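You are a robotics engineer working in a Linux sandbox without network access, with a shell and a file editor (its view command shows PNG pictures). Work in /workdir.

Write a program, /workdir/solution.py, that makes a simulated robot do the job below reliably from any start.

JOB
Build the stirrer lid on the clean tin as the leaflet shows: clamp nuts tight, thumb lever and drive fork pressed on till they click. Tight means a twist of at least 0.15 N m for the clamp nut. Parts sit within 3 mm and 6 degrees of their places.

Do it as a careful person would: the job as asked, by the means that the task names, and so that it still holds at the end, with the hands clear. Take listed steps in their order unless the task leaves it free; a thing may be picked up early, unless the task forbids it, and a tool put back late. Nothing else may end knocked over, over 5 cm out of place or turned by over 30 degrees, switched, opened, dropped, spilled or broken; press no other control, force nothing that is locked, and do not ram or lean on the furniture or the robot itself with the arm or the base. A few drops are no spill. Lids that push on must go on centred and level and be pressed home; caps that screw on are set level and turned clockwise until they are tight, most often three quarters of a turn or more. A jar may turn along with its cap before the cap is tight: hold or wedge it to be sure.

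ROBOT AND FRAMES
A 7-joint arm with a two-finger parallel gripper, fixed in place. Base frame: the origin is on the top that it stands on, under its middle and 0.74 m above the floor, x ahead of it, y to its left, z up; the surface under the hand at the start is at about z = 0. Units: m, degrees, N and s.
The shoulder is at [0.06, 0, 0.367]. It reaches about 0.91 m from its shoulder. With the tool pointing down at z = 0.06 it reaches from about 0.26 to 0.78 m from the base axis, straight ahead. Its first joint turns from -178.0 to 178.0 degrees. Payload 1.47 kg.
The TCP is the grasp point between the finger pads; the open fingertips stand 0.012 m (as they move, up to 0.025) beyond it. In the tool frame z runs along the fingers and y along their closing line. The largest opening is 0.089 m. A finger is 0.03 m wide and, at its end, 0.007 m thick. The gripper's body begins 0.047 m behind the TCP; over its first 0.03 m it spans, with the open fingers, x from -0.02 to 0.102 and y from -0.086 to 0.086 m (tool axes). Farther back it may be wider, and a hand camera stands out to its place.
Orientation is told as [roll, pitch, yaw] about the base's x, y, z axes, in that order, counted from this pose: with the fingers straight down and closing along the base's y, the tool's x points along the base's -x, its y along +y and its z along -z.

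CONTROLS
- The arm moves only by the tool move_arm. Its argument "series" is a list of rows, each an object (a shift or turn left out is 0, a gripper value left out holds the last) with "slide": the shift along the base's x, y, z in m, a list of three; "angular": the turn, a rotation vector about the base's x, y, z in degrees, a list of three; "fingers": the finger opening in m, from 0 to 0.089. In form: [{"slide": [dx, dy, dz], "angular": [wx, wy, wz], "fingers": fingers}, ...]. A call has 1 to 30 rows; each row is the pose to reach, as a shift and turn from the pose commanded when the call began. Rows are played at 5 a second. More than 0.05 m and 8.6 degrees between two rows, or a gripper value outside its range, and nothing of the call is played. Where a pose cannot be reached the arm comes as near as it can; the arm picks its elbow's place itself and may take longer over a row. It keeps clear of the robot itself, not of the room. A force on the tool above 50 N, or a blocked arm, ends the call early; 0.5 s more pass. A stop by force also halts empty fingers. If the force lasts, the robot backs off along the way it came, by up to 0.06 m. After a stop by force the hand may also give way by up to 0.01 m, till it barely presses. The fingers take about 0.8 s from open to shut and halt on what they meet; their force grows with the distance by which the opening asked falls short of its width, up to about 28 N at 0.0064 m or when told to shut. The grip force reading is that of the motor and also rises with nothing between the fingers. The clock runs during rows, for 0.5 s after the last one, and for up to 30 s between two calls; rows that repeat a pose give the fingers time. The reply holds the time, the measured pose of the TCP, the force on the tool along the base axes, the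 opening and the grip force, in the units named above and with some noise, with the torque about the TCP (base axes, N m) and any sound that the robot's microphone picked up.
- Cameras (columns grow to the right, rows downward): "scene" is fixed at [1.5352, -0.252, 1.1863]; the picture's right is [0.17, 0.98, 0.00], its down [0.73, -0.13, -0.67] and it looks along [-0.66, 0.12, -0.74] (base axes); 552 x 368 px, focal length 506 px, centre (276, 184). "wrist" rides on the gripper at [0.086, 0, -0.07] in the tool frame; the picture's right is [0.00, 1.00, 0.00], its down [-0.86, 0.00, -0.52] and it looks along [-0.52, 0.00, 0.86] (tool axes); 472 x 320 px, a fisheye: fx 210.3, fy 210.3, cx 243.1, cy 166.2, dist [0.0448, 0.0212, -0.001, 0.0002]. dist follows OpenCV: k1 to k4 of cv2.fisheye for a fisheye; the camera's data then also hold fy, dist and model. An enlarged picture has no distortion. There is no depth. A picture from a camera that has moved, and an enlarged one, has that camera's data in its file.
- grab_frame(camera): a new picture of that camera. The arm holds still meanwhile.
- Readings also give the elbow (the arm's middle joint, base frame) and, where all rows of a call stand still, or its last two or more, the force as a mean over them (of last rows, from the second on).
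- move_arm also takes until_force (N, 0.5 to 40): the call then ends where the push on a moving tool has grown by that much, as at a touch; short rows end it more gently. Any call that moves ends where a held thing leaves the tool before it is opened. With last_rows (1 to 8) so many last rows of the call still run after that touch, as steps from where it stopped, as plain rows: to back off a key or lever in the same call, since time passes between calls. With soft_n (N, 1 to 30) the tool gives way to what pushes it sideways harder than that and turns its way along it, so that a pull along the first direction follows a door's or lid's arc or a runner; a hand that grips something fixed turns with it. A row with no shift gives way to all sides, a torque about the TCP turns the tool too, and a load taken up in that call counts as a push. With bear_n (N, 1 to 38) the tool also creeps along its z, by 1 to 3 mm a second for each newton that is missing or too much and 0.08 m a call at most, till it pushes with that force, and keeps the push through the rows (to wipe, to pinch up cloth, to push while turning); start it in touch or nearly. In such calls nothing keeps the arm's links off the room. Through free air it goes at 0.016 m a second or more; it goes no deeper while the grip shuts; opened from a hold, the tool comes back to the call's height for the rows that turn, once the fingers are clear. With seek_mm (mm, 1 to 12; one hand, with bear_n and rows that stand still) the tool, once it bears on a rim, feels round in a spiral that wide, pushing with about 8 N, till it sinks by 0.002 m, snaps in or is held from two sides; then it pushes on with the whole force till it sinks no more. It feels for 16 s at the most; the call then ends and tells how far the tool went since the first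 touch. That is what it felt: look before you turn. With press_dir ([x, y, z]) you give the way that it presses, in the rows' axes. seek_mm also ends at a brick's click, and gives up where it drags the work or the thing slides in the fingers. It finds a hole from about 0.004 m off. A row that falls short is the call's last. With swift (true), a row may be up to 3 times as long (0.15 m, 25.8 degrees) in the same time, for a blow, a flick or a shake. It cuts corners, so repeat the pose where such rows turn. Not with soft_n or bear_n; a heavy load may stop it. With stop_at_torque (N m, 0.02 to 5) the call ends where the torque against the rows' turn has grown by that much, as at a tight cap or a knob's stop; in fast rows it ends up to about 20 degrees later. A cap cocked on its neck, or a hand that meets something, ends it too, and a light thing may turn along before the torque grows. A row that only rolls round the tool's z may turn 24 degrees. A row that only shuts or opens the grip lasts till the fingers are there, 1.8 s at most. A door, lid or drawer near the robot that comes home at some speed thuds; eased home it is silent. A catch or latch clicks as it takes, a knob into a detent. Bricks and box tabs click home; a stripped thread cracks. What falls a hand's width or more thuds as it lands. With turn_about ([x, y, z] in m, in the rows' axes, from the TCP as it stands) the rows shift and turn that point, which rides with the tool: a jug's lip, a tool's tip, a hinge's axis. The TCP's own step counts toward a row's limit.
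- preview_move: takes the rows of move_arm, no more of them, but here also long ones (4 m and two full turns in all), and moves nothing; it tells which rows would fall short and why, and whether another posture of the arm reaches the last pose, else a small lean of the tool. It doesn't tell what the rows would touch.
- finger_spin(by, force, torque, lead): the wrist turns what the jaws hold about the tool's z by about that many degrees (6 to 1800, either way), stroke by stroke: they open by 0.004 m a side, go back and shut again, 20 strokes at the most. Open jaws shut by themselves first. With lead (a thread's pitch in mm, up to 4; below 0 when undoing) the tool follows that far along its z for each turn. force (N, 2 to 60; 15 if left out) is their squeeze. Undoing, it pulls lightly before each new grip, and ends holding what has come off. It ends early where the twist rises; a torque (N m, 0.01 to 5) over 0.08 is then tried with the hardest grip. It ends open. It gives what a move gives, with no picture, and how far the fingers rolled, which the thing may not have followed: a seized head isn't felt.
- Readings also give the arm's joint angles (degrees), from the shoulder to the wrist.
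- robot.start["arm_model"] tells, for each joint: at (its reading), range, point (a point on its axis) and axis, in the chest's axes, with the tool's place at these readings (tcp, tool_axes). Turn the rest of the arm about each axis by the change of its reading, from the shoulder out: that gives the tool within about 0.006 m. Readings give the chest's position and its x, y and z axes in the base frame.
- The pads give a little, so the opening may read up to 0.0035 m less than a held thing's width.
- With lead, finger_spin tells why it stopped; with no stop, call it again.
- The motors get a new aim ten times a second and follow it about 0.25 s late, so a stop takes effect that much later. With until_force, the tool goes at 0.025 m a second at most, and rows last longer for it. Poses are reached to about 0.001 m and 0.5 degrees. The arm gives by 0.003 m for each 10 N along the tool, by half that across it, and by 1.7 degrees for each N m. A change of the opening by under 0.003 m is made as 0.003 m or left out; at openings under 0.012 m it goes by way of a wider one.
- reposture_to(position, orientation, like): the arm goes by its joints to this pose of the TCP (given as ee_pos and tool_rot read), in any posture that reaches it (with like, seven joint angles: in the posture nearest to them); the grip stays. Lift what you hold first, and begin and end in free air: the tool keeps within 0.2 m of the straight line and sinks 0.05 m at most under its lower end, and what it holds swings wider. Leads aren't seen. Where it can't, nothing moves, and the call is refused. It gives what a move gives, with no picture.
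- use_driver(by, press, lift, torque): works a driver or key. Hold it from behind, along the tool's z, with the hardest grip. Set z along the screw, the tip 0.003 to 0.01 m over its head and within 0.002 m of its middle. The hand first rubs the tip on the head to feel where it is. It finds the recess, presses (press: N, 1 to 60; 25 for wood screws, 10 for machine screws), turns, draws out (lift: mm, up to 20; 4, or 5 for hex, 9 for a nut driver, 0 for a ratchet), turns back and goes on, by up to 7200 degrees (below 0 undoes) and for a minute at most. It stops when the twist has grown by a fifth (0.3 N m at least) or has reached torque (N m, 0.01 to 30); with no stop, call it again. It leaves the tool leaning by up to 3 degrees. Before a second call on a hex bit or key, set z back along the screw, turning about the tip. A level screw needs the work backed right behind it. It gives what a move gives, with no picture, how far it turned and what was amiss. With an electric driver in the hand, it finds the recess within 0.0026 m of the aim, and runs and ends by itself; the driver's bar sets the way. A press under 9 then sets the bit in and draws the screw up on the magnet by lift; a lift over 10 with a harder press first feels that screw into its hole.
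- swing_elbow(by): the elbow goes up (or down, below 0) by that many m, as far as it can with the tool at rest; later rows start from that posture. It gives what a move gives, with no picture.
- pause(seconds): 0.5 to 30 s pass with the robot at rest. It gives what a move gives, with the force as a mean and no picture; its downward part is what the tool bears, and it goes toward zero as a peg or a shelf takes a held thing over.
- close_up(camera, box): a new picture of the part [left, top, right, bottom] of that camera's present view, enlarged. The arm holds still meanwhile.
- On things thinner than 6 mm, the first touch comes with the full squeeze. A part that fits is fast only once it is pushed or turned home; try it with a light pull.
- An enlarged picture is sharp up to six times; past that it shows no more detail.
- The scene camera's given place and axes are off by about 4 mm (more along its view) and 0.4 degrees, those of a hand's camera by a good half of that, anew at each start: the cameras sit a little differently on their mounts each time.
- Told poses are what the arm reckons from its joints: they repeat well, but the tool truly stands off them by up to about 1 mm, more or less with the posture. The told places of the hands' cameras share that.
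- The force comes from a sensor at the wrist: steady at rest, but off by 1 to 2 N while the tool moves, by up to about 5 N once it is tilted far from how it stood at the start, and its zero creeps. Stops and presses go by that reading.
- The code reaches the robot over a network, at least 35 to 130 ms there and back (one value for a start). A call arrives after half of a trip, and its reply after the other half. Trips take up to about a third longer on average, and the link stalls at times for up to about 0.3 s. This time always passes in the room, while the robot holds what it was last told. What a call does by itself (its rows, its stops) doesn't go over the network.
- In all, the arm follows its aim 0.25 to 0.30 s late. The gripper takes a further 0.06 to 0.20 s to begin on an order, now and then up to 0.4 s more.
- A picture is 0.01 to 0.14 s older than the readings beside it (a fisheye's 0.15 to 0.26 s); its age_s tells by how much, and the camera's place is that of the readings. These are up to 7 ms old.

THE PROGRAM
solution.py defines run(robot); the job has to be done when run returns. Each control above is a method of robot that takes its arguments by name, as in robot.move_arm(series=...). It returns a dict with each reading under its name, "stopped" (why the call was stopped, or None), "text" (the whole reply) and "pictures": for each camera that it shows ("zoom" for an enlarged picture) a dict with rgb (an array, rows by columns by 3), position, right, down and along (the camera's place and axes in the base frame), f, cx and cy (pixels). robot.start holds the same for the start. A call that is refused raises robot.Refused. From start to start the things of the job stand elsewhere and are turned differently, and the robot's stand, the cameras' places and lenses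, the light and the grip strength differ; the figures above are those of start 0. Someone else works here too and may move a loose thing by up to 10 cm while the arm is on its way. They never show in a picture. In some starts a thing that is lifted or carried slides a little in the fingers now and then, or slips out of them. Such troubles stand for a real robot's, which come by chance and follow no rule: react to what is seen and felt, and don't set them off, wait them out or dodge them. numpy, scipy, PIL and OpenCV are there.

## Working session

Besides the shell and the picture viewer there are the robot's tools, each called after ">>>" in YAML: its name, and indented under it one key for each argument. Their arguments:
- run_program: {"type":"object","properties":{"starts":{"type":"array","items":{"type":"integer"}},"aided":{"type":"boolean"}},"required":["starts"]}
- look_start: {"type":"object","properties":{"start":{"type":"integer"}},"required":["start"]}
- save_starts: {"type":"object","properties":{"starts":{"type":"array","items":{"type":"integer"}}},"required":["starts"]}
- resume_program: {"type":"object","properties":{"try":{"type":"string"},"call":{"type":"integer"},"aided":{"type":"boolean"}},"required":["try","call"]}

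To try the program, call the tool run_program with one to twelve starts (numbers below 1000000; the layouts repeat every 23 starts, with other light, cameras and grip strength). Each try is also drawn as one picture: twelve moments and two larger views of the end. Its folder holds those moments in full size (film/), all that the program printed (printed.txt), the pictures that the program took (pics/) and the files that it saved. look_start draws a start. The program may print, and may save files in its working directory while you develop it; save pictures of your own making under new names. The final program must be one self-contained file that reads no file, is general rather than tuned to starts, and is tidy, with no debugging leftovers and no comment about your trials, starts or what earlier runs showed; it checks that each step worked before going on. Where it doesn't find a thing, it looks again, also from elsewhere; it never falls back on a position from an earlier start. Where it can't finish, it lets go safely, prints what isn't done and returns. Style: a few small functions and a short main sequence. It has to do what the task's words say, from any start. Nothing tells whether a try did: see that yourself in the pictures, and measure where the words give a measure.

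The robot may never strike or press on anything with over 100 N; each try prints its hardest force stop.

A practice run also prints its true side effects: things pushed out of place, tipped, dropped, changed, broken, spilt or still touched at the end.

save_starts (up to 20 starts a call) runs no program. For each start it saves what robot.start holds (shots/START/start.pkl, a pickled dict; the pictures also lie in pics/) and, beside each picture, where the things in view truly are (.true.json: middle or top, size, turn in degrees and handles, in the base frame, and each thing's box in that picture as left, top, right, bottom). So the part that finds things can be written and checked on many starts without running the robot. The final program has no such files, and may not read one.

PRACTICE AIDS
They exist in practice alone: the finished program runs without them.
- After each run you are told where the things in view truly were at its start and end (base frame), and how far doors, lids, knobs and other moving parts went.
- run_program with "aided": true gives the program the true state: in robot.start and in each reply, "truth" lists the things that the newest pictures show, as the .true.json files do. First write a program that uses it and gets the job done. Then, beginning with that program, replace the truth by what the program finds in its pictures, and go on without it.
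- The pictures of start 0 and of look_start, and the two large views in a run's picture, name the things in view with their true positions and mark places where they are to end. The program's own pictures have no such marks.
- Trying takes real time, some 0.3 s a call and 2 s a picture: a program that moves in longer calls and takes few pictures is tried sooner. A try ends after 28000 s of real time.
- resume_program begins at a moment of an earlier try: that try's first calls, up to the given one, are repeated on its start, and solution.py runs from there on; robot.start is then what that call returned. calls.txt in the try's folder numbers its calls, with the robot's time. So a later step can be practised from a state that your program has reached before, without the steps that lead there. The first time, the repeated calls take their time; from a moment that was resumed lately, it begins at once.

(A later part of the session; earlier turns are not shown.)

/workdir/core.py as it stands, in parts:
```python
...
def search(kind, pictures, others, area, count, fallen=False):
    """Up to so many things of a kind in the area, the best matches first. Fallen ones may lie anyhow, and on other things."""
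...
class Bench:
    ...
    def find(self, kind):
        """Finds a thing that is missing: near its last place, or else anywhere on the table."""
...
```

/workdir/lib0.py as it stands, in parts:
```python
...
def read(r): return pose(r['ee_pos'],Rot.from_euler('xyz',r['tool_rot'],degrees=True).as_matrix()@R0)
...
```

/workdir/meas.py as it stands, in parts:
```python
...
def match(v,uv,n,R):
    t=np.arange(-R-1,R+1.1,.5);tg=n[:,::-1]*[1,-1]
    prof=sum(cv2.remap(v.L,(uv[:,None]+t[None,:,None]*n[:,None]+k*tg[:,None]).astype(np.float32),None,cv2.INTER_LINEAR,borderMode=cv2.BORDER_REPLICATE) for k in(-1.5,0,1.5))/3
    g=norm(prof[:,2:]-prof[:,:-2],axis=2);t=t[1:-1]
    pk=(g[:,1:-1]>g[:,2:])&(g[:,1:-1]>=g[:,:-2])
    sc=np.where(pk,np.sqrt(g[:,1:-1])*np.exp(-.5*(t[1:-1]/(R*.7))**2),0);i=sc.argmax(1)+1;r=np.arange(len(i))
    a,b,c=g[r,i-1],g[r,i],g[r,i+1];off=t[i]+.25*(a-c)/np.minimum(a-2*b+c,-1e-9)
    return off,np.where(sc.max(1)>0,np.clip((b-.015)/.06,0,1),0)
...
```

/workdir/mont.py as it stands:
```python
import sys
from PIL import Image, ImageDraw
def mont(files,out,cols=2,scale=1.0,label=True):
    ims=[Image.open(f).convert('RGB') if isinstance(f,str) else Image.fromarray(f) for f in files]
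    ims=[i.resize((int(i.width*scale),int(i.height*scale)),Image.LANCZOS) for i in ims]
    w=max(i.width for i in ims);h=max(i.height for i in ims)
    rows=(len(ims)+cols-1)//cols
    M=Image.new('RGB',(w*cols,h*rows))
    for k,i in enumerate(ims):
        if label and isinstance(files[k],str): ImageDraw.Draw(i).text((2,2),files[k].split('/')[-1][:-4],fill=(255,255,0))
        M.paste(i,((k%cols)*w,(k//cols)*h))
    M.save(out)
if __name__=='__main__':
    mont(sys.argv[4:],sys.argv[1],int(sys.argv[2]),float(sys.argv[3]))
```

```bash
cd /workdir; cat ev.py cm.py; grep -n "STEP\|SETBACK" runs/055_start42/detail.txt | head -30; awk '/STEP 1 /{f=1} f' runs/055_start42/detail.txt | head -120 | cut -c1-230
```

```text
import sys,re,glob
d=glob.glob(f'runs/{sys.argv[1]}*')[0];lo,hi=(int(sys.argv[2]),int(sys.argv[3])) if len(sys.argv)>3 else (0,99999)
pat=sys.argv[4] if len(sys.argv)>4 else 'SLID|height|felt|SETBACK|SOUND|STEP|search|twists'
last=None
for l in open(d+'/detail.txt'):
    m=re.match(r'\[(\d+)\]\s+(.*)',l)
    if m and lo<=int(m[1])<=hi and re.search(pat,m[2]) and m[2]!=last:
        last=m[2];print(m[1],m[2].replace(', ',' ')[:170])
"""cm.py RUN cols scale call..: montage of the close-ups of these calls (a-b ranges)"""
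import sys,glob,os
from PIL import Image, ImageDraw
import numpy as np
from mont import mont
d='runs/'+sys.argv[1]
calls=[int(l.split()[0]) for l in open(d+'/calls.txt') if 'close_up' in l]
files=sorted(glob.glob(d+'/pics/*_zoom.png'),key=lambda f:int(os.path.basename(f).split('_')[0]))
want=[c for a in sys.argv[4:] for c in range(int(a.split('-')[0]),int(a.split('-')[-1])+1)]
ims=[]
for c,f in zip(calls,files):
    if c in want:
        i=Image.open(f).convert('RGB'); i=Image.fromarray((255*(np.array(i)/255)**.75).astype(np.uint8)); ImageDraw.Draw(i).text((4,4),str(c),fill=(255,255,0),font_size=30); ims.append(np.array(i))
mont(ims,'tmp/a.png',int(sys.argv[2]),float(sys.argv[3]))
104:[75] STEP 0 paddle
128:[130] STEP 1 lid
139:[155] SETBACK the lid slipped out of the hand
152:[237] SETBACK the lid cannot be reached as it seemed
200:[500] SETBACK the lid cannot be reached as it seemed
242:[755] SETBACK the lid cannot be reached as it seemed
286:[995] SETBACK the lid cannot be reached as it seemed
296:[1029] SETBACK the lid cannot be reached as it seemed
305:[1062] SETBACK the lid cannot be reached as it seemed
345:[1314] SETBACK the lid cannot be reached as it seemed
356:[1349] SETBACK the lid cannot be reached as it seemed
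367:[1385] SETBACK the lid cannot be reached as it seemed
377:[1419] SETBACK the lid cannot be reached as it seemed
388:[1454] SETBACK the lid cannot be reached as it seemed
391:    try: persist(b, STEPS[k])
[130] STEP 1 lid
[130]   plan lid [219.0, 3.4, 27.5] c1.6 w26 t-33/-33 to[400.6, 100.7, 124.9] at[26.5, 6.7, 6.2]
[131]   grip 33.8 -> 33.6 0.0N f[-0.2, 0.0, -0.0]
[138]   fit lid n1 s0.63 d[-0.3, -0.9, -0.8] r[-0.1, -0.0, 0.0] at[218.7, 2.5, 26.7]
[143]   fit lid n2 s0.70 d[0.1, 0.1, -0.4] r[-0.0, 0.0, 0.0] at[218.9, 2.6, 26.4]
[145]   line 5 left[-0.3, 0.2, -0.2] f[-0.2, -0.2, -0.4] w33.6  
[146]   grip 0.0 -> 26.0 28.2N f[-0.3, -0.4, 0.2]
[150]   fit lid n1 s0.52 d[0.0, -0.3, -0.1] r[-0.1, -0.2, 0.1] at[218.8, 2.8, 26.1] hand
[150] ROLLED [-0.3, -0.2, -0.0, 0.1, -0.4, 2.7] 0.59
[152]   line  left[-0.4, 0.5, 0.0] f[-0.4, -0.1, -1.6] w26.0  
[154] STOP the held thing left the tool; the commanded pose is now the measured one
[155] SETBACK the lid slipped out of the hand
[157]   line  left[-0.7, 0.2, -0.2] f[-0.0, -0.4, 0.1] w0.0  
[167]   search lid [(0.28, [291.1, 40.8, 26.2], [0.0, 0.0, 1.0])]
[203]   search lid [(0.33, [290.4, 41.9, 26.8], [0.0, -0.0, 1.0]), (0.14, [408.0, 148.9, 158.0], [0.0, 0.0, 1.0]), (0.12, [118.8, 171.1, 126.3], [-0.0, -0.0, 1.0])]
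[215]   search lid [(0.32, [290.3, 37.4, 26.5], [-0.0, -0.0, 1.0])]
[221] INSPECT paddle [0.8, -0.5, -1.0] [0.0, -0.3, -1.1] 0.64
[221] WATCH
[221]   plan lid [290.3, 37.4, 26.5] c0.4 w16 t-13/-13 to[400.6, 100.7, 124.9] at[-2.2, 0.0, 23.3]
[222]   grip 23.6 -> 23.9 0.0N f[0.2, -0.4, -0.1]
[230]   fit lid n1 s0.41 d[-0.2, 0.8, -0.0] r[-0.0, 0.0, 0.7] at[290.1, 38.2, 26.5]
[235]   fit lid n2 s0.46 d[-0.1, 0.0, 0.1] r[-0.0, 0.0, -0.1] at[290.0, 38.2, 26.6]
[236]   line  left[-0.6, -0.0, 0.1] f[0.2, -0.3, -0.2] w23.9  
[237]   line 5 left[0.5, -0.2, 5.4] f[0.4, -0.6, 0.0] w23.9 stopped in row 3: the force on 
[237] SETBACK the lid cannot be reached as it seemed
[250]   search lid [(0.29, [288.7, 43.6, 26.4], [0.0, -0.0, 1.0])]
[258]   line  left[-0.1, -0.1, -0.6] f[0.4, -0.4, -0.2] w23.9  
[264]   line  left[-0.0, 0.1, -0.6] f[0.3, -0.3, -0.3] w23.9  
[270]   line  left[0.0, 0.5, -0.5] f[-0.0, -0.4, -0.4] w23.9  
[276]   line  left[-0.1, -0.6, -0.2] f[0.3, -0.2, -0.4] w23.9  
[286]   search lid [(0.18, [362.8, 27.0, 32.2], [-0.0, -0.0, 1.0]), (0.13, [269.5, 124.6, 26.4], [-0.0, 0.0, 1.0]), (0.11, [155.5, 224.8, 26.4], [-0.0, 0.0, 1.0])]
[289]   line  left[-0.3, -0.5, 0.2] f[0.4, -0.4, 0.0] w23.9  
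[296]   line  left[0.1, -0.0, 1.0] f[0.5, -0.5, -0.0] w23.9  
[300]   search lid []
[301]   line  left[0.0, -0.3, -0.8] f[0.4, -0.5, 0.1] w23.9  
[313]   search lid [(0.17, [263.1, 102.1, 26.5], [-0.0, 0.0, 1.0])]
[325]   search lid [(0.18, [132.9, 210.2, 126.4], [-0.0, -0.0, 1.0])]
[362]   search lid [(0.14, [446.3, 133.5, 157.9], [-0.0, 0.0, 1.0]), (0.09, [269.3, 378.1, 26.4], [0.0, -0.0, 1.0]), (0.08, [483.8, 42.7, 32.1], [-0.0, -0.0, 1.0])]
[375]   search lid [(0.14, [431.4, 141.6, 158.6], [0.0, 0.0, 1.0])]
[391]   search lid [(0.11, [261.7, 362.9, 26.3], [0.0, 0.0, 1.0])]
[403]   line  left[-0.3, 0.6, 0.1] f[0.7, -0.2, -0.1] w23.9  
[407]   search lid [(0.06, [476.5, 58.8, 32.2], [-0.0, 0.0, 1.0])]
[411] REFUSED reposture_to [187.5, -304.4, 475.0] [-0.0, 18.0, 112.7] [-67.3, -43.2, 0.0, 134.5, -0.0, 70.7, 0.0] it found no way there; nothing moved
[413] REFUSED reposture_to [187.5, -304.4, 475.0] [-0.0, 18.0, 112.7] [-67.3, -43.2, 0.0, 134.5, -0.0, 70.7, 0.0] it found no way there; nothing moved
[415] REFUSED reposture_to [187.5, -304.4, 475.0] [-0.0, 18.0, 112.7] [-67.3, -43.2, 0.0, 134.5, -0.0, 70.7, 0.0] it found no way there; nothing moved
[417] REFUSED reposture_to [187.5, -304.4, 475.0] [-0.0, 18.0, 112.7] [-67.3, -43.2, 0.0, 134.5, -0.0, 70.7, 0.0] it found no way there; nothing moved
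[419] REFUSED reposture_to [187.5, -304.4, 475.0] [-0.0, 18.0, 112.7] [-67.3, -43.2, 0.0, 134.5, -0.0, 70.7, 0.0] it found no way there; nothing moved
[420] REFUSED reposture_to [202.1, -305.0, 485.0] [-0.5, 17.0, 114.0] [-64.4, -40.7, -0.5, 131.1, -0.2, 72.6, 1.1] it found no way there; nothing moved
[422] REFUSED reposture_to [187.5, -304.4, 525.0] [-0.0, 18.0, 112.7] [-67.3, -40.6, 0.0, 124.6, 0.0, 78.0, 0.0] it found no way there; nothing moved
[424] REFUSED reposture_to [187.5, -304.4, 525.0] [-0.0, 18.0, 112.7] [-67.3, -40.6, 0.0, 124.6, 0.0, 78.0, 0.0] it found no way there; nothing moved
[426] REFUSED reposture_to [187.5, -304.4, 525.0] [-0.0, 18.0, 112.7] [-67.3, -40.6, 0.0, 124.6, 0.0, 78.0, 0.0] it found no way there; nothing moved
[428] REFUSED reposture_to [187.5, -304.4, 525.0] [-0.0, 18.0, 112.7] [-67.3, -40.6, 0.0, 124.6, 0.0, 78.0, 0.0] it found no way there; nothing moved
[430] REFUSED reposture_to [187.5, -304.4, 525.0] [-0.0, 18.0, 112.7] [-67.3, -40.6, 0.0, 124.6, 0.0, 78.0, 0.0] it found no way there; nothing moved
[432] REFUSED reposture_to [187.5, -304.4, 525.0] [-0.0, 18.0, 112.7] [-67.3, -40.6, 0.0, 124.6, 0.0, 78.0, 0.0] it found no way there; nothing moved
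[434] REFUSED reposture_to [187.5, -304.4, 475.0] [-0.0, 18.0, 112.7] [-67.3, -43.2, 0.0, 134.5, -0.0, 70.7, 0.0] it found no way there; nothing moved
[436] REFUSED reposture_to [187.5, -304.4, 475.0] [-0.0, 18.0, 112.7] [-67.3, -43.2, 0.0, 134.5, -0.0, 70.7, 0.0] it found no way there; nothing moved
[438] REFUSED reposture_to [187.5, -304.4, 475.0] [-0.0, 18.0, 112.7] [-67.3, -43.2, 0.0, 134.5, -0.0, 70.7, 0.0] it found no way there; nothing moved
[439]   line  left[0.5, 0.4, -0.4] f[0.8, -0.2, 0.2] w23.9  
[444]   line  left[-0.4, -0.5, 0.3] f[0.6, -0.3, -0.3] w23.9  
[456]   line  left[-0.2, -0.9, 0.1] f[0.6, -0.1, -0.5] w23.9  
[466]   search lid [(0.4, [287.1, 39.5, 26.8], [-0.0, 0.0, 1.0]), (0.14, [393.3, 148.4, 158.2], [0.0, -0.0, 1.0]), (0.12, [177.8, 103.4, 26.3], [-0.0, -0.0, 1.0])]
[468]   line  left[0.0, 0.6, 0.6] f[0.8, -0.5, -0.1] w23.9  
[474]   line  left[0.2, 0.7, 0.0] f[0.8, -0.2, -0.2] w23.9  
[478]   search lid [(0.37, [288.0, 39.5, 27.2], [-0.0, -0.0, 1.0])]
[480]   line  left[-0.0, 0.9, 0.4] f[0.6, -0.3, -0.3] w23.9  
[484] INSPECT paddle [0.5, -1.0, -1.2] [-0.0, -0.1, -0.5] 0.63
[484] WATCH
[484]   plan lid [288.0, 39.5, 27.2] c0.8 w26 t-13/-13 to[400.6, 100.7, 124.9] at[30.2, 6.7, 14.9]
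[485]   grip 33.8 -> 34.0 0.2N f[0.6, -0.3, -0.2]
[493]   fit lid n1 s0.45 d[0.5, 0.4, 0.1] r[0.0, -0.0, 0.9] at[288.5, 39.9, 27.2]
[498]   fit lid n2 s0.47 d[0.1, 0.1, 0.1] r[0.0, -0.0, 0.1] at[288.6, 39.9, 27.3]
[500]   line 5 left[-0.0, 0.7, 2.0] f[0.7, -0.8, 0.6] w34.0 stopped in row 5: the force on 
[500] SETBACK the lid cannot be reached as it seemed
[514]   search lid [(0.26, [287.8, 45.0, 26.6], [0.0, -0.0, 1.0])]
[550]   search lid [(0.18, [362.0, 27.6, 32.1], [-0.0, 0.0, 1.0]), (0.13, [347.4, 95.3, 158.9], [-0.0, -0.0, 1.0]), (0.12, [-4.1, 265.5, 26.3], [-0.0, 0.0, 1.0])]
[553]   line  left[-0.2, 0.4, 0.6] f[0.8, -0.3, -0.3] w34.0  
[558]   line  left[0.7, -0.8, -0.4] f[0.8, -0.6, -0.3] w34.0  
[564]   search lid []
[576]   search lid [(0.14, [347.6, 88.3, 158.8], [-0.0, 0.0, 1.0])]
[590]   search lid [(0.13, [-3.9, 247.3, 26.3], [-0.0, -0.0, 1.0])]
[605]   line  left[-0.7, 0.0, -0.5] f[0.9, 0.1, -0.5] w34.0  
[611]   line  left[-0.2, -0.7, -0.1] f[0.8, -0.0, -0.4] w34.0  
[617]   line  left[-0.1, 0.1, -0.6] f[0.7, -0.2, -0.3] w34.0  
[623]   line  left[-0.2, -0.5, -0.2] f[1.0, -0.2, -0.2] w34.0  
[627]   search lid [(0.16, [246.5, 339.8, 26.3], [-0.0, 0.0, 1.0]), (0.14, [454.1, 88.7, 158.4], [-0.0, -0.0, 1.0]), (0.12, [453.5, 49.6, 32.3], [-0.0, -0.0, 1.0])]
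[641]   search lid []
[653]   search lid [(0.15, [447.2, 81.6, 158.6], [0.0, -0.0, 1.0])]
[665]   search lid [(0.13, [447.5, 65.7, 50.6], [0.0, 0.0, 1.0])]
[668] REFUSED reposture_to [187.5, -304.4, 475.0] [-0.0, 18.0, 112.7] [-67.3, -43.2, 0.0, 134.5, -0.0, 70.7, 0.0] it found no way there; nothing moved
[670] REFUSED reposture_to [187.5, -304.4, 475.0] [-0.0, 18.0, 112.7] [-67.3, -43.2, 0.0, 134.5, -0.0, 70.7, 0.0] it found no way there; nothing moved
[672] REFUSED reposture_to [187.5, -304.4, 475.0] [-0.0, 18.0, 112.7] [-67.3, -43.2, 0.0, 134.5, -0.0, 70.7, 0.0] it found no way there; nothing moved
[674] REFUSED reposture_to [187.5, -304.4, 475.0] [-0.0, 18.0, 112.7] [-67.3, -43.2, 0.0, 134.5, -0.0, 70.7, 0.0] it found no way there; nothing moved
[676] REFUSED reposture_to [187.5, -304.4, 475.0] [-0.0, 18.0, 112.7] [-67.3, -43.2, 0.0, 134.5, -0.0, 70.7, 0.0] it found no way there; nothing moved
[678] REFUSED reposture_to [187.5, -304.4, 475.0] [-0.0, 18.0, 112.7] [-67.3, -43.2, 0.0, 134.5, -0.0, 70.7, 0.0] it found no way there; nothing moved
[680] REFUSED reposture_to [187.5, -304.4, 525.0] [-0.0, 18.0, 112.7] [-67.3, -40.6, 0.0, 124.6, 0.0, 78.0, 0.0] it found no way there; nothing moved
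[682] REFUSED reposture_to [187.5, -304.4, 525.0] [-0.0, 18.0, 112.7] [-67.3, -40.6, 0.0, 124.6, 0.0, 78.0, 0.0] it found no way there; nothing moved
[683] REFUSED reposture_to [189.4, -309.1, 529.3] [0.0, 18.1, 112.7] [-66.9, -39.5, -0.2, 123.3, -0.2, 78.1, 0.2] it found no way there; nothing moved
[685] REFUSED reposture_to [187.5, -304.4, 475.0] [-0.0, 18.0, 112.7] [-67.3, -43.2, 0.0, 134.5, -0.0, 70.7, 0.0] it found no way there; nothing moved
[687] REFUSED reposture_to [187.5, -304.4, 475.0] [-0.0, 18.0, 112.7] [-67.3, -43.2, 0.0, 134.5, -0.0, 70.7, 0.0] it found no way there; nothing moved
[688] REFUSED reposture_to [188.6, -306.9, 509.1] [0.1, 18.0, 112.8] [-67.0, -41.0, -0.1, 127.6, -0.2, 75.5, 0.2] it found no way there; nothing moved
[690] REFUSED reposture_to [187.5, -304.4, 475.0] [-0.0, 18.0, 112.7] [-67.3, -43.2, 0.0, 134.5, -0.0, 70.7, 0.0] it found no way there; nothing moved
[692] REFUSED reposture_to [187.5, -304.4, 475.0] [-0.0, 18.0, 112.7] [-67.3, -43.2, 0.0, 134.5, -0.0, 70.7, 0.0] it found no way there; nothing moved
[694] REFUSED reposture_to [187.5, -304.4, 475.0] [-0.0, 18.0, 112.7] [-67.3, -43.2, 0.0, 134.5, -0.0, 70.7, 0.0] it found no way there; nothing moved
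[697]   line  left[-0.3, 0.3, -0.6] f[0.8, -0.1, 0.0] w34.0  
[712]   line  left[-0.5, -0.3, 0.3] f[0.6, 0.0, -0.6] w34.0  
[722]   search lid [(0.36, [290.3, 40.2, 26.1], [0.0, 0.0, 1.0]), (0.13, [393.2, 148.5, 158.2], [0.0, -0.0, 1.0]), (0.08, [140.9, 202.5, 124.9], [0.0, -0.0, 1.0])]
[735]   search lid [(0.32, [289.3, 40.0, 26.4], [0.0, -0.0, 1.0])]
[741] INSPECT paddle [0.3, -0.8, -0.8] [-0.0, -0.1, -0.4] 0.64
[741] WATCH
[741]   plan lid [289.3, 40.0, 26.4] c0.9 w26 t-19/-20 to[400.6, 100.7, 124.9] at[23.2, -6.7, 11.2]
[744]   line  left[-0.4, -0.4, -0.4] f[0.8, -0.2, -0.7] w34.0  
[748]   fit lid n1 s0.45 d[-0.4, 0.1, 0.1] r[0.0, 0.0, 1.4] at[288.9, 40.0, 26.4]
[753]   fit lid n2 s0.51 d[0.0, -0.0, 0.0] r[-0.0, -0.0, 0.1] at[289.0, 40.0, 26.4]
[755]   line 5 left[0.4, 0.4, 7.0] f[0.5, -0.2, -0.6] w34.0 stopped in row 3: the force on 
[755] SETBACK the lid cannot be reached as it seemed
[756]   line  left[-1.3, -0.7, -0.4] f[0.2, -0.2, 0.0] w34.0  
[768]   search lid [(0.27, [288.1, 44.9, 26.6], [-0.0, 0.0, 1.0])]
[776]   line  left[0.1, 0.6, -0.4] f[0.8, -0.1, -0.0] w34.0  
[782]   line  left[0.5, -0.4, 0.4] f[0.6, 0.0, -0.2] w34.0  
[794]   line  left[0.9, -0.1, -0.1] f[0.4, -0.1, -0.5] w34.0  
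```

View /workdir/runs/055_start42/film.png

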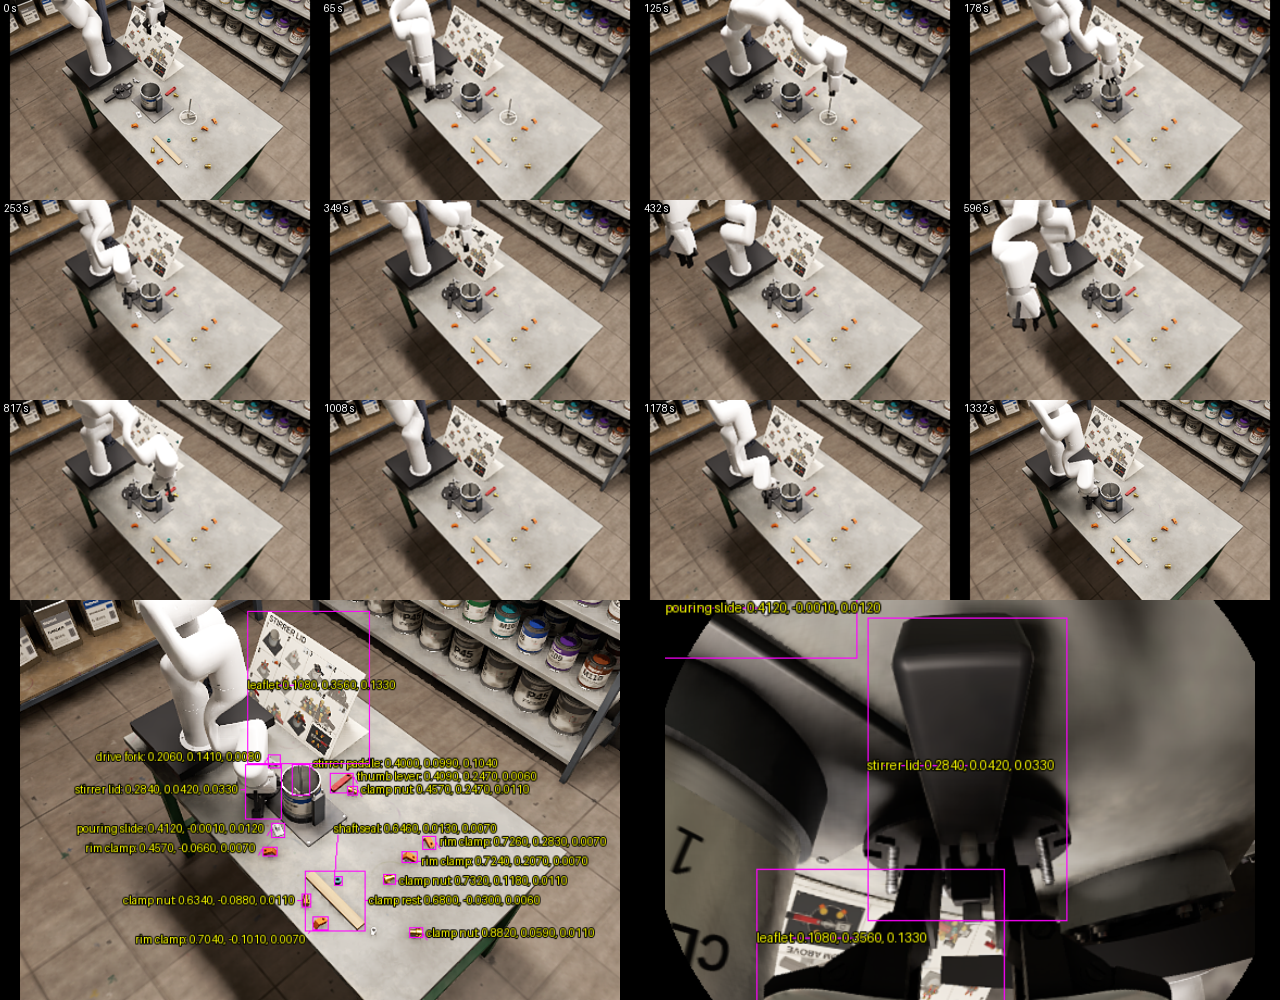

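```bash
cd /workdir && awk '/STEP 11 /{f=1} f' runs/055_start43/detail.txt | grep -v "  line  left\|REFUSED" | head -130 | cut -c1-200
```

```text
[1159] STEP 11 slide
[1159]   plan slide [292.0, -444.8, 13.3] c0.2 w12 t0/0 to[109.7, -383.7, 145.4] at[0.0, 0.0, 22.0]
[1160]   grip 20.5 -> 20.3 0.0N f[0.1, 0.7, -0.3]
[1164]   fit slide n1 s0.68 d[0.1, -0.6, -0.1] r[-0.0, -0.0, -0.1] at[292.1, -445.4, 13.2]
[1167]   fit slide n2 s0.73 d[-0.1, -0.0, -0.2] r[-0.0, -0.1, -0.1] at[292.1, -445.5, 13.0]
[1169]   line 5 left[0.1, 0.5, -0.1] f[0.0, 0.5, -0.4] w20.3  
[1170]   grip 0.0 -> 14.1 27.9N f[0.0, 0.5, -0.3]
[1174]   fit slide n1 s0.65 d[-0.0, -0.0, -0.0] r[-0.0, 0.0, 0.1] at[292.2, -445.0, 12.9] hand
[1177] STOP the held thing left the tool; the commanded pose is now the measured one
[1178] SOUND {'heard': 'thud, thud, thud'}
[1178] SETBACK the slide slipped out of the hand
[1190]   search slide [(0.27, [177.6, -410.2, 16.1], [-0.0, 1.0, -0.3])]
[1226]   search slide [(0.35, [183.2, 10.4, 12.0], [0.0, -0.0, 1.0]), (0.27, [-96.1, -374.9, 9.2], [-0.0, 1.0, -0.3]), (0.26, [193.2, -301.6, 161.3], [0.0, 0.0, 1.0])]
[1233]   search slide [(0.13, [164.3, -11.8, 12.2], [-0.8, 0.0, -0.6])]
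[1248]   search slide [(0.45, [-92.8, -371.1, 8.5], [-0.0, 1.0, -0.3])]
[1248]   plan slide [-92.8, -371.1, 8.5] c10.1 w12 t-9/73 to[-117.7, -540.4, 8.0] at[-14.0, 0.0, 24.3]
[1249]   grip 20.5 -> 20.0 0.0N f[0.2, 0.9, -0.4]
[1252]   fit slide n1 s0.17 d[0.2, -0.7, -0.0] r[0.0, 0.0, 0.7] at[-92.6, -371.8, 8.5]
[1252] OTHER [-2.2, 7.8, 25.3, -0.0, 171.6, -52.4] 0.28
[1252] SETBACK the slide is not where it was
[1264]   search slide [(0.27, [-113.1, -380.6, 12.3], [-0.8, 0.0, -0.6])]
[1300]   search slide [(0.3, [-20.5, -133.7, 112.2], [-0.8, -0.0, -0.6]), (0.29, [181.7, -408.7, 18.6], [-0.8, 0.0, -0.6]), (0.27, [-95.4, -374.4, 9.2], [-0.0, 1.0, -0.3])]
[1316]   search slide [(0.11, [-41.8, -134.0, 112.2], [-0.8, 0.0, -0.6])]
[1332]   search slide [(0.21, [180.9, -405.0, 36.9], [-0.0, 0.0, 1.0])]
[1345]   search slide [(0.2, [-106.0, -382.1, 9.5], [-0.0, 1.0, -0.3])]
[1381]   search slide [(0.31, [12.7, -381.9, 12.3], [-0.8, -0.0, -0.6]), (0.28, [215.1, -372.4, 18.4], [-0.0, 0.0, 1.0]), (0.25, [-111.7, -645.3, 27.4], [-0.0, 1.0, -0.3])]
[1394]   search slide [(0.32, [23.8, -396.1, 12.3], [-0.8, -0.0, -0.6])]
[1394]   plan slide [23.8, -396.1, 12.3] c12.9 w24 t-42/50 to[-78.7, -500.0, 14.8] at[6.7, 0.0, 22.0]
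[1395]   grip 32.0 -> 32.0 0.1N f[-0.3, 0.9, -0.9]
[1399]   fit slide n1 s0.11 d[1.3, 0.2, 0.0] r[-0.0, -0.0, 1.2] at[25.0, -395.9, 12.3]
[1399] SETBACK the slide is not where it was
[1411]   search slide [(0.34, [134.4, -451.3, 16.2], [0.0, 1.0, -0.3])]
[1411]   plan slide [134.4, -451.3, 16.2] c24.6 w41 t-23/-23 to[250.4, -478.2, 12.7] at[-1.4, 0.0, 24.9]
[1412]   grip 49.0 -> 48.8 0.0N f[0.2, 1.1, -0.6]
[1416]   fit slide n1 s0.22 d[4.9, -1.0, -0.0] r[0.0, -0.0, -0.0] at[139.3, -452.3, 16.2]
[1416] SETBACK the slide is not where it was
[1429]   search slide [(0.2, [138.3, -414.7, 33.5], [-0.0, 1.0, -0.3])]
[1465]   search slide [(0.29, [-21.0, -135.1, 110.7], [-0.8, -0.0, -0.6]), (0.26, [-96.3, -374.9, 9.1], [0.0, 1.0, -0.3]), (0.24, [110.6, -387.5, 156.9], [0.0, 0.0, 1.0])]
[1482]   search slide [(0.35, [-100.5, -375.1, 8.4], [-0.0, 1.0, -0.3])]
[1482]   plan slide [-100.5, -375.1, 8.4] c11.6 w41 t61/-21 to[-100.8, -462.2, 8.0] at[-12.9, 0.0, 17.9]
[1489]   fit slide n1 s0.45 d[0.5, 1.3, -0.0] r[0.0, 0.0, 0.0] at[-99.9, -373.8, 8.4]
[1492]   fit slide n2 s0.44 d[0.1, -0.1, -0.1] r[-0.0, -0.0, 0.0] at[-99.9, -373.9, 8.3]
[1494]   line 5 left[-0.4, -0.1, -0.5] f[-0.3, 0.7, -0.3] w48.8  
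[1495]   grip 0.0 -> 0.0 22.7N f[-0.3, 0.6, -0.3]
[1496]   grip 49.0 -> 48.8 0.1N f[-0.3, 0.6, -0.3]
[1496] SETBACK the slide was missed by the grip
[1510]   search slide [(0.28, [-2.8, -323.4, 9.2], [0.0, 1.0, -0.3])]
[1546]   search slide [(0.32, [200.1, -265.3, 18.5], [-0.8, 0.0, -0.6]), (0.29, [181.8, -408.9, 18.7], [-0.8, -0.0, -0.6]), (0.26, [-94.9, -374.1, 9.2], [0.0, 1.0, -0.3])]
[1553]   search slide [(0.3, [183.1, -401.5, 34.0], [-0.0, 1.0, -0.3])]
[1567]   search slide [(0.2, [-68.7, -361.3, 12.6], [-0.0, 0.0, 1.0])]
[1604]   search slide [(0.42, [-70.9, -361.9, 9.2], [0.0, 1.0, -0.3]), (0.38, [256.3, -317.8, 18.6], [-0.8, 0.0, -0.6]), (0.37, [-222.0, -134.4, 12.2], [-0.8, 0.0, -0.6])]
[1617]   search slide [(0.33, [-66.8, -356.9, 9.5], [-0.0, 1.0, -0.3])]
[1617]   plan slide [-66.8, -356.9, 9.5] c10.9 w12 t-10/73 to[-117.7, -540.4, 8.0] at[-17.0, 0.0, 23.3]
[1619]   grip 20.5 -> 20.8 0.1N f[-0.2, 0.7, 0.3]
[1622]   fit slide n1 s0.16 d[0.4, -1.0, 0.0] r[-0.0, -0.0, 0.1] at[-66.4, -357.9, 9.5]
[1622] SETBACK the slide is not where it was
[1634]   search slide [(0.28, [-92.6, -373.6, 9.0], [0.0, 1.0, -0.3])]
[1670]   search slide [(0.29, [195.5, -302.1, 161.3], [-0.0, -0.0, 1.0]), (0.29, [181.5, -409.0, 18.7], [-0.8, 0.0, -0.6]), (0.28, [-20.1, -133.0, 112.2], [-0.8, -0.0, -0.6])]
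[1683]   search slide [(0.28, [194.0, -302.2, 161.3], [0.0, 0.0, 1.0])]
[1690]   search slide [(0.27, [170.7, -408.4, 32.4], [0.0, 1.0, -0.3])]
[1770]   search slide [(0.34, [12.7, -382.2, 12.3], [-0.8, 0.0, -0.6]), (0.26, [214.5, -372.5, 18.5], [-0.0, 0.0, 1.0]), (0.25, [113.1, -388.5, 157.3], [-0.0, 0.0, 1.0])]
[1783]   search slide [(0.33, [23.9, -396.3, 12.2], [-0.8, 0.0, -0.6])]
[1783]   plan slide [23.9, -396.3, 12.2] c13.4 w24 t-29/63 to[-138.8, -480.5, 14.8] at[6.6, 0.0, 24.2]
[1784]   grip 32.0 -> 31.7 0.0N f[0.1, 0.6, -0.2]
[1787]   fit slide n1 s0.17 d[-0.6, -2.0, -0.0] r[0.0, -0.0, 6.5] at[23.3, -398.3, 12.2]
[1787] SETBACK the slide is not where it was
[1799]   search slide [(0.32, [82.9, -290.2, 12.4], [-0.8, 0.0, -0.6])]
[1799]   plan slide [82.9, -290.2, 12.4] None
[1799] SETBACK the slide cannot be gripped
[1812]   search slide [(0.41, [188.9, -305.5, 171.7], [0.0, -0.0, 1.0])]
[1812]   plan slide [188.9, -305.5, 171.7] c0.1 w12 t0/0 to[109.7, -383.7, 145.4] at[-0.0, 0.0, 22.0]
[1813]   grip 20.5 -> 20.8 0.0N f[0.4, 0.3, -0.1]
[1816]   fit slide n1 s0.16 d[1.1, -1.7, 0.0] r[0.0, -0.0, -7.2] at[190.0, -307.2, 171.7]
[1816] SETBACK the slide is not where it was
[1828]   search slide [(0.3, [185.4, -298.2, 161.4], [0.0, -0.0, 1.0])]
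[1865]   search slide [(0.53, [151.3, 84.4, 12.2], [-0.8, -0.0, -0.6]), (0.29, [106.7, -387.7, 156.9], [-0.0, 0.0, 1.0]), (0.27, [-21.9, -133.6, 112.2], [-0.8, 0.0, -0.6])]
[1873]   search slide [(0.15, [145.9, 58.6, 12.2], [-0.8, 0.0, -0.6])]
[1887]   search slide [(0.29, [112.2, -386.0, 157.1], [-0.0, -0.0, 1.0])]
[1893]   search slide [(0.23, [5.5, -134.6, 109.2], [0.0, 1.0, -0.3])]
[1931]   search slide [(0.34, [14.4, -384.8, 12.2], [-0.8, -0.0, -0.6]), (0.26, [42.1, -371.7, 18.4], [-0.0, 0.0, 1.0]), (0.26, [213.6, -373.8, 18.4], [0.0, 0.0, 1.0])]
[1944]   search slide [(0.33, [26.8, -399.0, 12.2], [-0.8, 0.0, -0.6])]
[1944]   plan slide [26.8, -399.0, 12.2] c13.6 w24 t48/-43 to[-59.3, -441.1, 14.8] at[-9.5, 0.0, 20.9]
[1945]   grip 32.0 -> 31.7 0.1N f[0.5, 0.1, -0.1]
[1949]   fit slide n1 s0.08 d[-3.5, 3.2, 0.0] r[-0.0, -0.0, -17.4] at[23.3, -395.9, 12.2]
[1949] SETBACK the slide is not where it was
[1962]   search slide [(0.35, [107.7, -375.6, 156.9], [-0.8, 0.0, -0.6])]
[1962]   plan slide [107.7, -375.6, 156.9] c17.1 w24 t3/3 to[285.2, -438.1, 19.3] at[-14.1, 0.0, 20.2]
[1965]   fit slide n1 s0.30 d[-1.8, 1.1, 0.0] r[-0.0, -0.0, 11.4] at[105.9, -374.5, 156.9]
[1965] OTHER [2.9, -2.2, -3.9, 15.6, -0.0, 11.3] 0.4
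[1965] SETBACK the slide lies otherwise than it seemed
[1965]   plan slide [107.6, -381.9, 156.8] c17.1 w24 t-10/-11 to[254.8, -461.9, 19.3] at[-6.7, 0.0, 23.9]
[1969]   fit slide n1 s0.27 d[2.6, 0.0, 0.1] r[-0.0, 0.0, -8.4] at[110.2, -381.8, 156.9]
[1969] OTHER [-11.0, 9.0, 15.3, 134.5, -0.0, 97.7] 0.42
[1969] SETBACK the slide lies otherwise than it seemed
[1969] Traceback (most recent call last):
  File "solution.py", line 1824, in steps
    try: persist(b, STEPS[k])
         ~~~~~~~^^^^^^^^^^^^^
  File "solution.py", line 1716, in persist
    raise DeadEnd(f"the {step.part} does not come to its place")
<run_path>.DeadEnd: the slide does not come to its place
```

View /workdir/runs/055_start43/film.png

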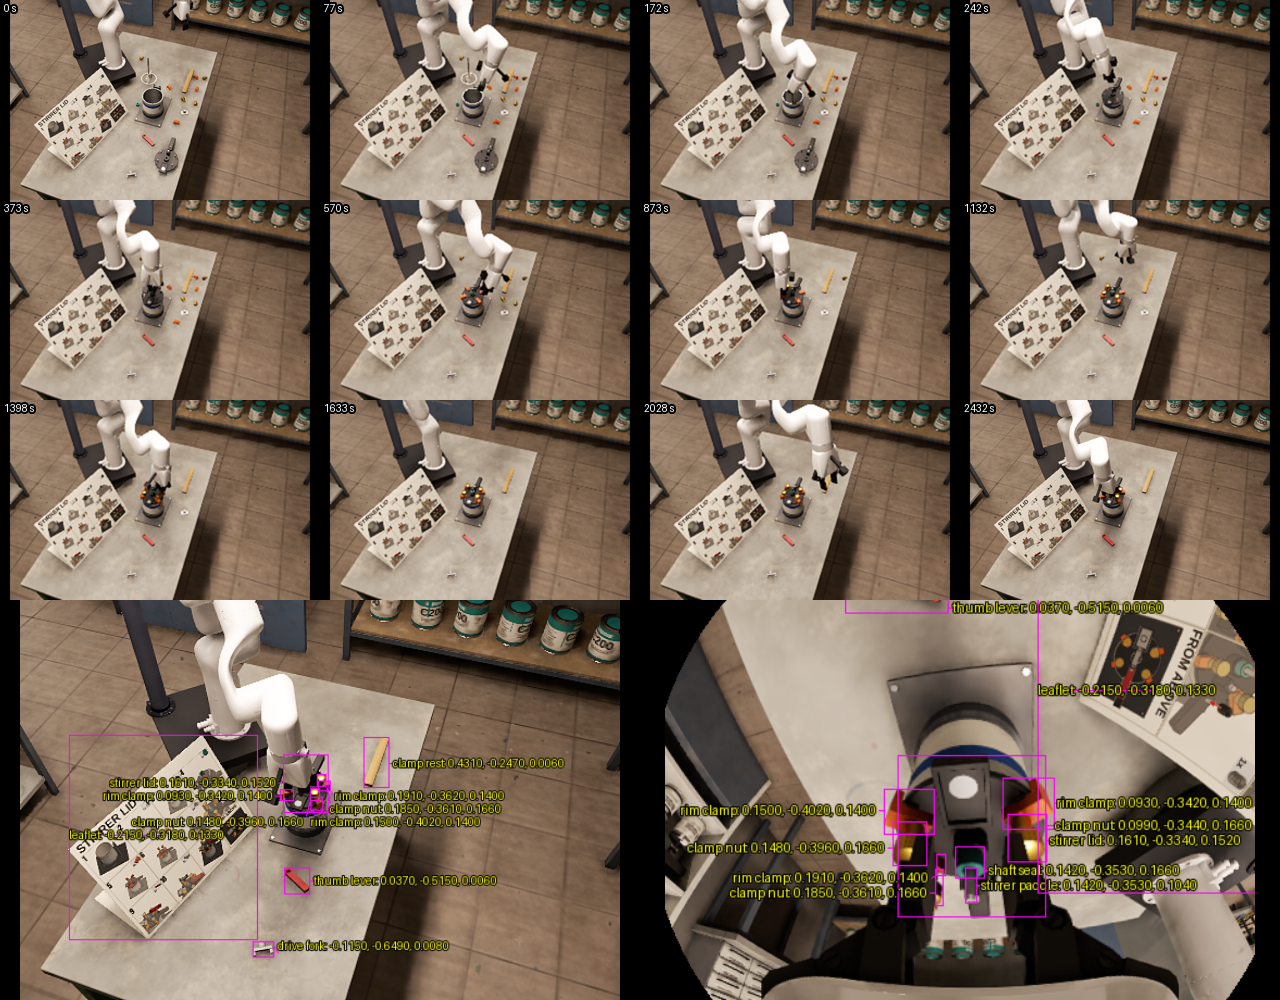

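```bash
cd /workdir && cat > tmp/slips.py <<'E'
import glob,re,os,numpy as np
for d in sorted(glob.glob('runs/0[2-9]*')):
    if not os.path.exists(d+'/log.txt') or not os.path.exists(d+'/detail.txt'): continue
    L=open(d+'/log.txt').read().splitlines(); D=open(d+'/detail.txt').read().splitlines()
    for i,l in enumerate(L):
        if 'held thing left' in l:
            n=int(l.split()[0]); P=lambda l:eval(re.search(r'ee_pos=(\[.*?\])',l)[1]); T=lambda l:float(re.search(r' t=([\d.]+)',l)[1])
            prev=[x for x in L[:i] if 'ee_pos' in x]
            if not prev: continue
            g=max([k for k,x in enumerate(prev) if 'rows=1 ' in x] or [0])
            after=[x for x in D if x.startswith('[') and re.match(r'\[\d+\]',x) and n<=int(x[1:x.index(']')])<n+150]
            if any('DROP' in x for x in D if re.match(r'\[\d+\]',x) and n-6<=int(x[1:x.index(']')])<=n): continue
            sb=next((x for x in after if 'SETBACK' in x),''); part=(re.search(r'the (\w+) slipped',sb) or [0,'?'])[1]
            pl=next((x for x in after if f'plan {part}' in x),''); at=re.search(r'(\[-?\d+\.\d, .*?\])',pl)
            se=next((x for x in after if f'search {part}' in x),'')
            p=np.array(P(l)); at=np.array(eval(at[1])) if at else None
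            print(d[5:],n,part,l.split()[1][:4],'from',np.round(P(prev[g])).astype(int),'at',np.round(p).astype(int),f'dt{T(l)-T(prev[g]):.1f}', 'next',at if at is None else np.round(at).astype(int), '' if at is None else f'd{np.linalg.norm((at-p)[:2]):.0f}', se[se.find('[(')+2:][:50])
E
python3 tmp/slips.py; sed -n 1170,1179p runs/055_start43/log.txt | cut -c1-250
```

```text
022_start0 240 ? move from [ 524 -117  271] at [ 532 -108  197] dt45.4 next None  
022_start2 235 ? move from [526 -45 273] at [532 -37 226] dt36.7 next None  
022_start2 258 ? move from [526 -45 273] at [533 -37 225] dt73.8 next None  
022_start2 284 ? move from [526 -45 273] at [534 -36 224] dt116.1 next None  
023_start3 581 nut move from [560  61  40] at [560  61  65] dt1.7 next [558 141  10] d80 0.51, [560.4, 60.9, 13.0])]
023_start3 736 nut repo from [561  79  40] at [561  78 200] dt5.0 next [626  24  11] d85 0.47, [528.4, 92.0, 10.1])]
026_start7 374 clamp move from [298  50  37] at [ 620 -131  206] dt17.3 next [300 174   7] d442 0.71, [701.1, -203.2, 8.7], [-0.0, -1.0, 0.0])]
026_start7 593 nut repo from [360 120  34] at [326  97  90] dt4.9 next [ 427 -182   11] d296 0.32, [428.5, 52.6, 11.4], [1.0, 0.0, 0.0])]
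026_start9 107 paddle move from [182  73 174] at [182  72 305] dt3.8 next [179  96  91] d24 0.54, [179.3, 95.8, 90.7], [0.0, 0.0, 1.0])]
026_start9 143 paddle move from [180  97 174] at [175  94 304] dt6.8 next [189 116  91] d26 0.53, [189.2, 116.1, 90.8], [-0.0, 0.0, 1.0])]
037_start51 494 nut move from [621  59  40] at [620  59  66] dt2.0 next [392  92  10] d231 0.47, [621.9, 59.2, 13.7], [0.0, -0.0, 1.0])]
050_start37 950 ? repo from [553 156  35] at [554 156 195] dt5.7 next None  
055_start33 807 nut move from [ 575 -452   32] at [ 575 -452   54] dt1.7 next [ 578 -452   10] d3 0.46, [578.5, -451.5, 10.4], [1.0, 0.0, -0.0])]
055_start42 154 lid repo from [220  23  46] at [294  50 225] dt7.3 next [290  37  26] d13 0.28, [291.1, 40.8, 26.2], [0.0, 0.0, 1.0])]
055_start43 868 nut repo from [250  53  34] at [ 409 -113   65] dt5.2 next [412 -83  11] d30 0.52, [411.6, -82.7, 10.6], [1.0, -0.0, 0.0])]
055_start43 1177 slide repo from [ 292 -445   35] at [ 234 -486  138] dt5.0 next [ -93 -371    8] d346 0.27, [177.6, -410.2, 16.1], [-0.0, 1.0, -0.3])]
055_start44 642 nut move from [ 200 -299   41] at [ 200 -299   65] dt1.8 next [ 124 -256   10] d87 0.53, [153.0, -314.3, 13.7], [0.0, -0.0, -1.0])]
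1206 close_up {'camera': 'wrist'} rows=0 
1207 close_up {'camera': 'wrist'} rows=0 
1208 close_up {'camera': 'wrist'} rows=0 
1209 reposture_to {} rows=0 t=1621.9 ee_pos=[361.1, -348.0, 529.7] tool_rot=[0.1, 17.9, 130.7] ft_force=[-0.3, 0.8, -0.5] ft_torque=[-0.11, -0.09, 0.0] width=0.0 gripper_force=22.9
1210 move_arm {} rows=3 t=1623.9 ee_pos=[361.7, -346.9, 529.7] tool_rot=[0.1, 17.9, 130.7] ft_force=[-0.1, 0.6, -0.8] mean force=[-0.32, 0.85, -0.53] ft_torque=[-0.08, -0.07, 0.0] width=0.0 gripper_force=22.5
1211 close_up {'camera': 'wrist'} rows=0 
1212 close_up {'camera': 'wrist'} rows=0 
1213 close_up {'camera': 'wrist'} rows=0 
1214 close_up {'camera': 'wrist'} rows=0 
1215 reposture_to {} rows=0 t=1626.4 ee_pos=[488.6, -166.5, 530.1] tool_rot=[-0.2, 17.8, 158.9] ft_force=[0.0, 0.4, -0.4] ft_torque=[-0.05, -0.05, 0.0] width=0.0 gripper_force=23.1
```

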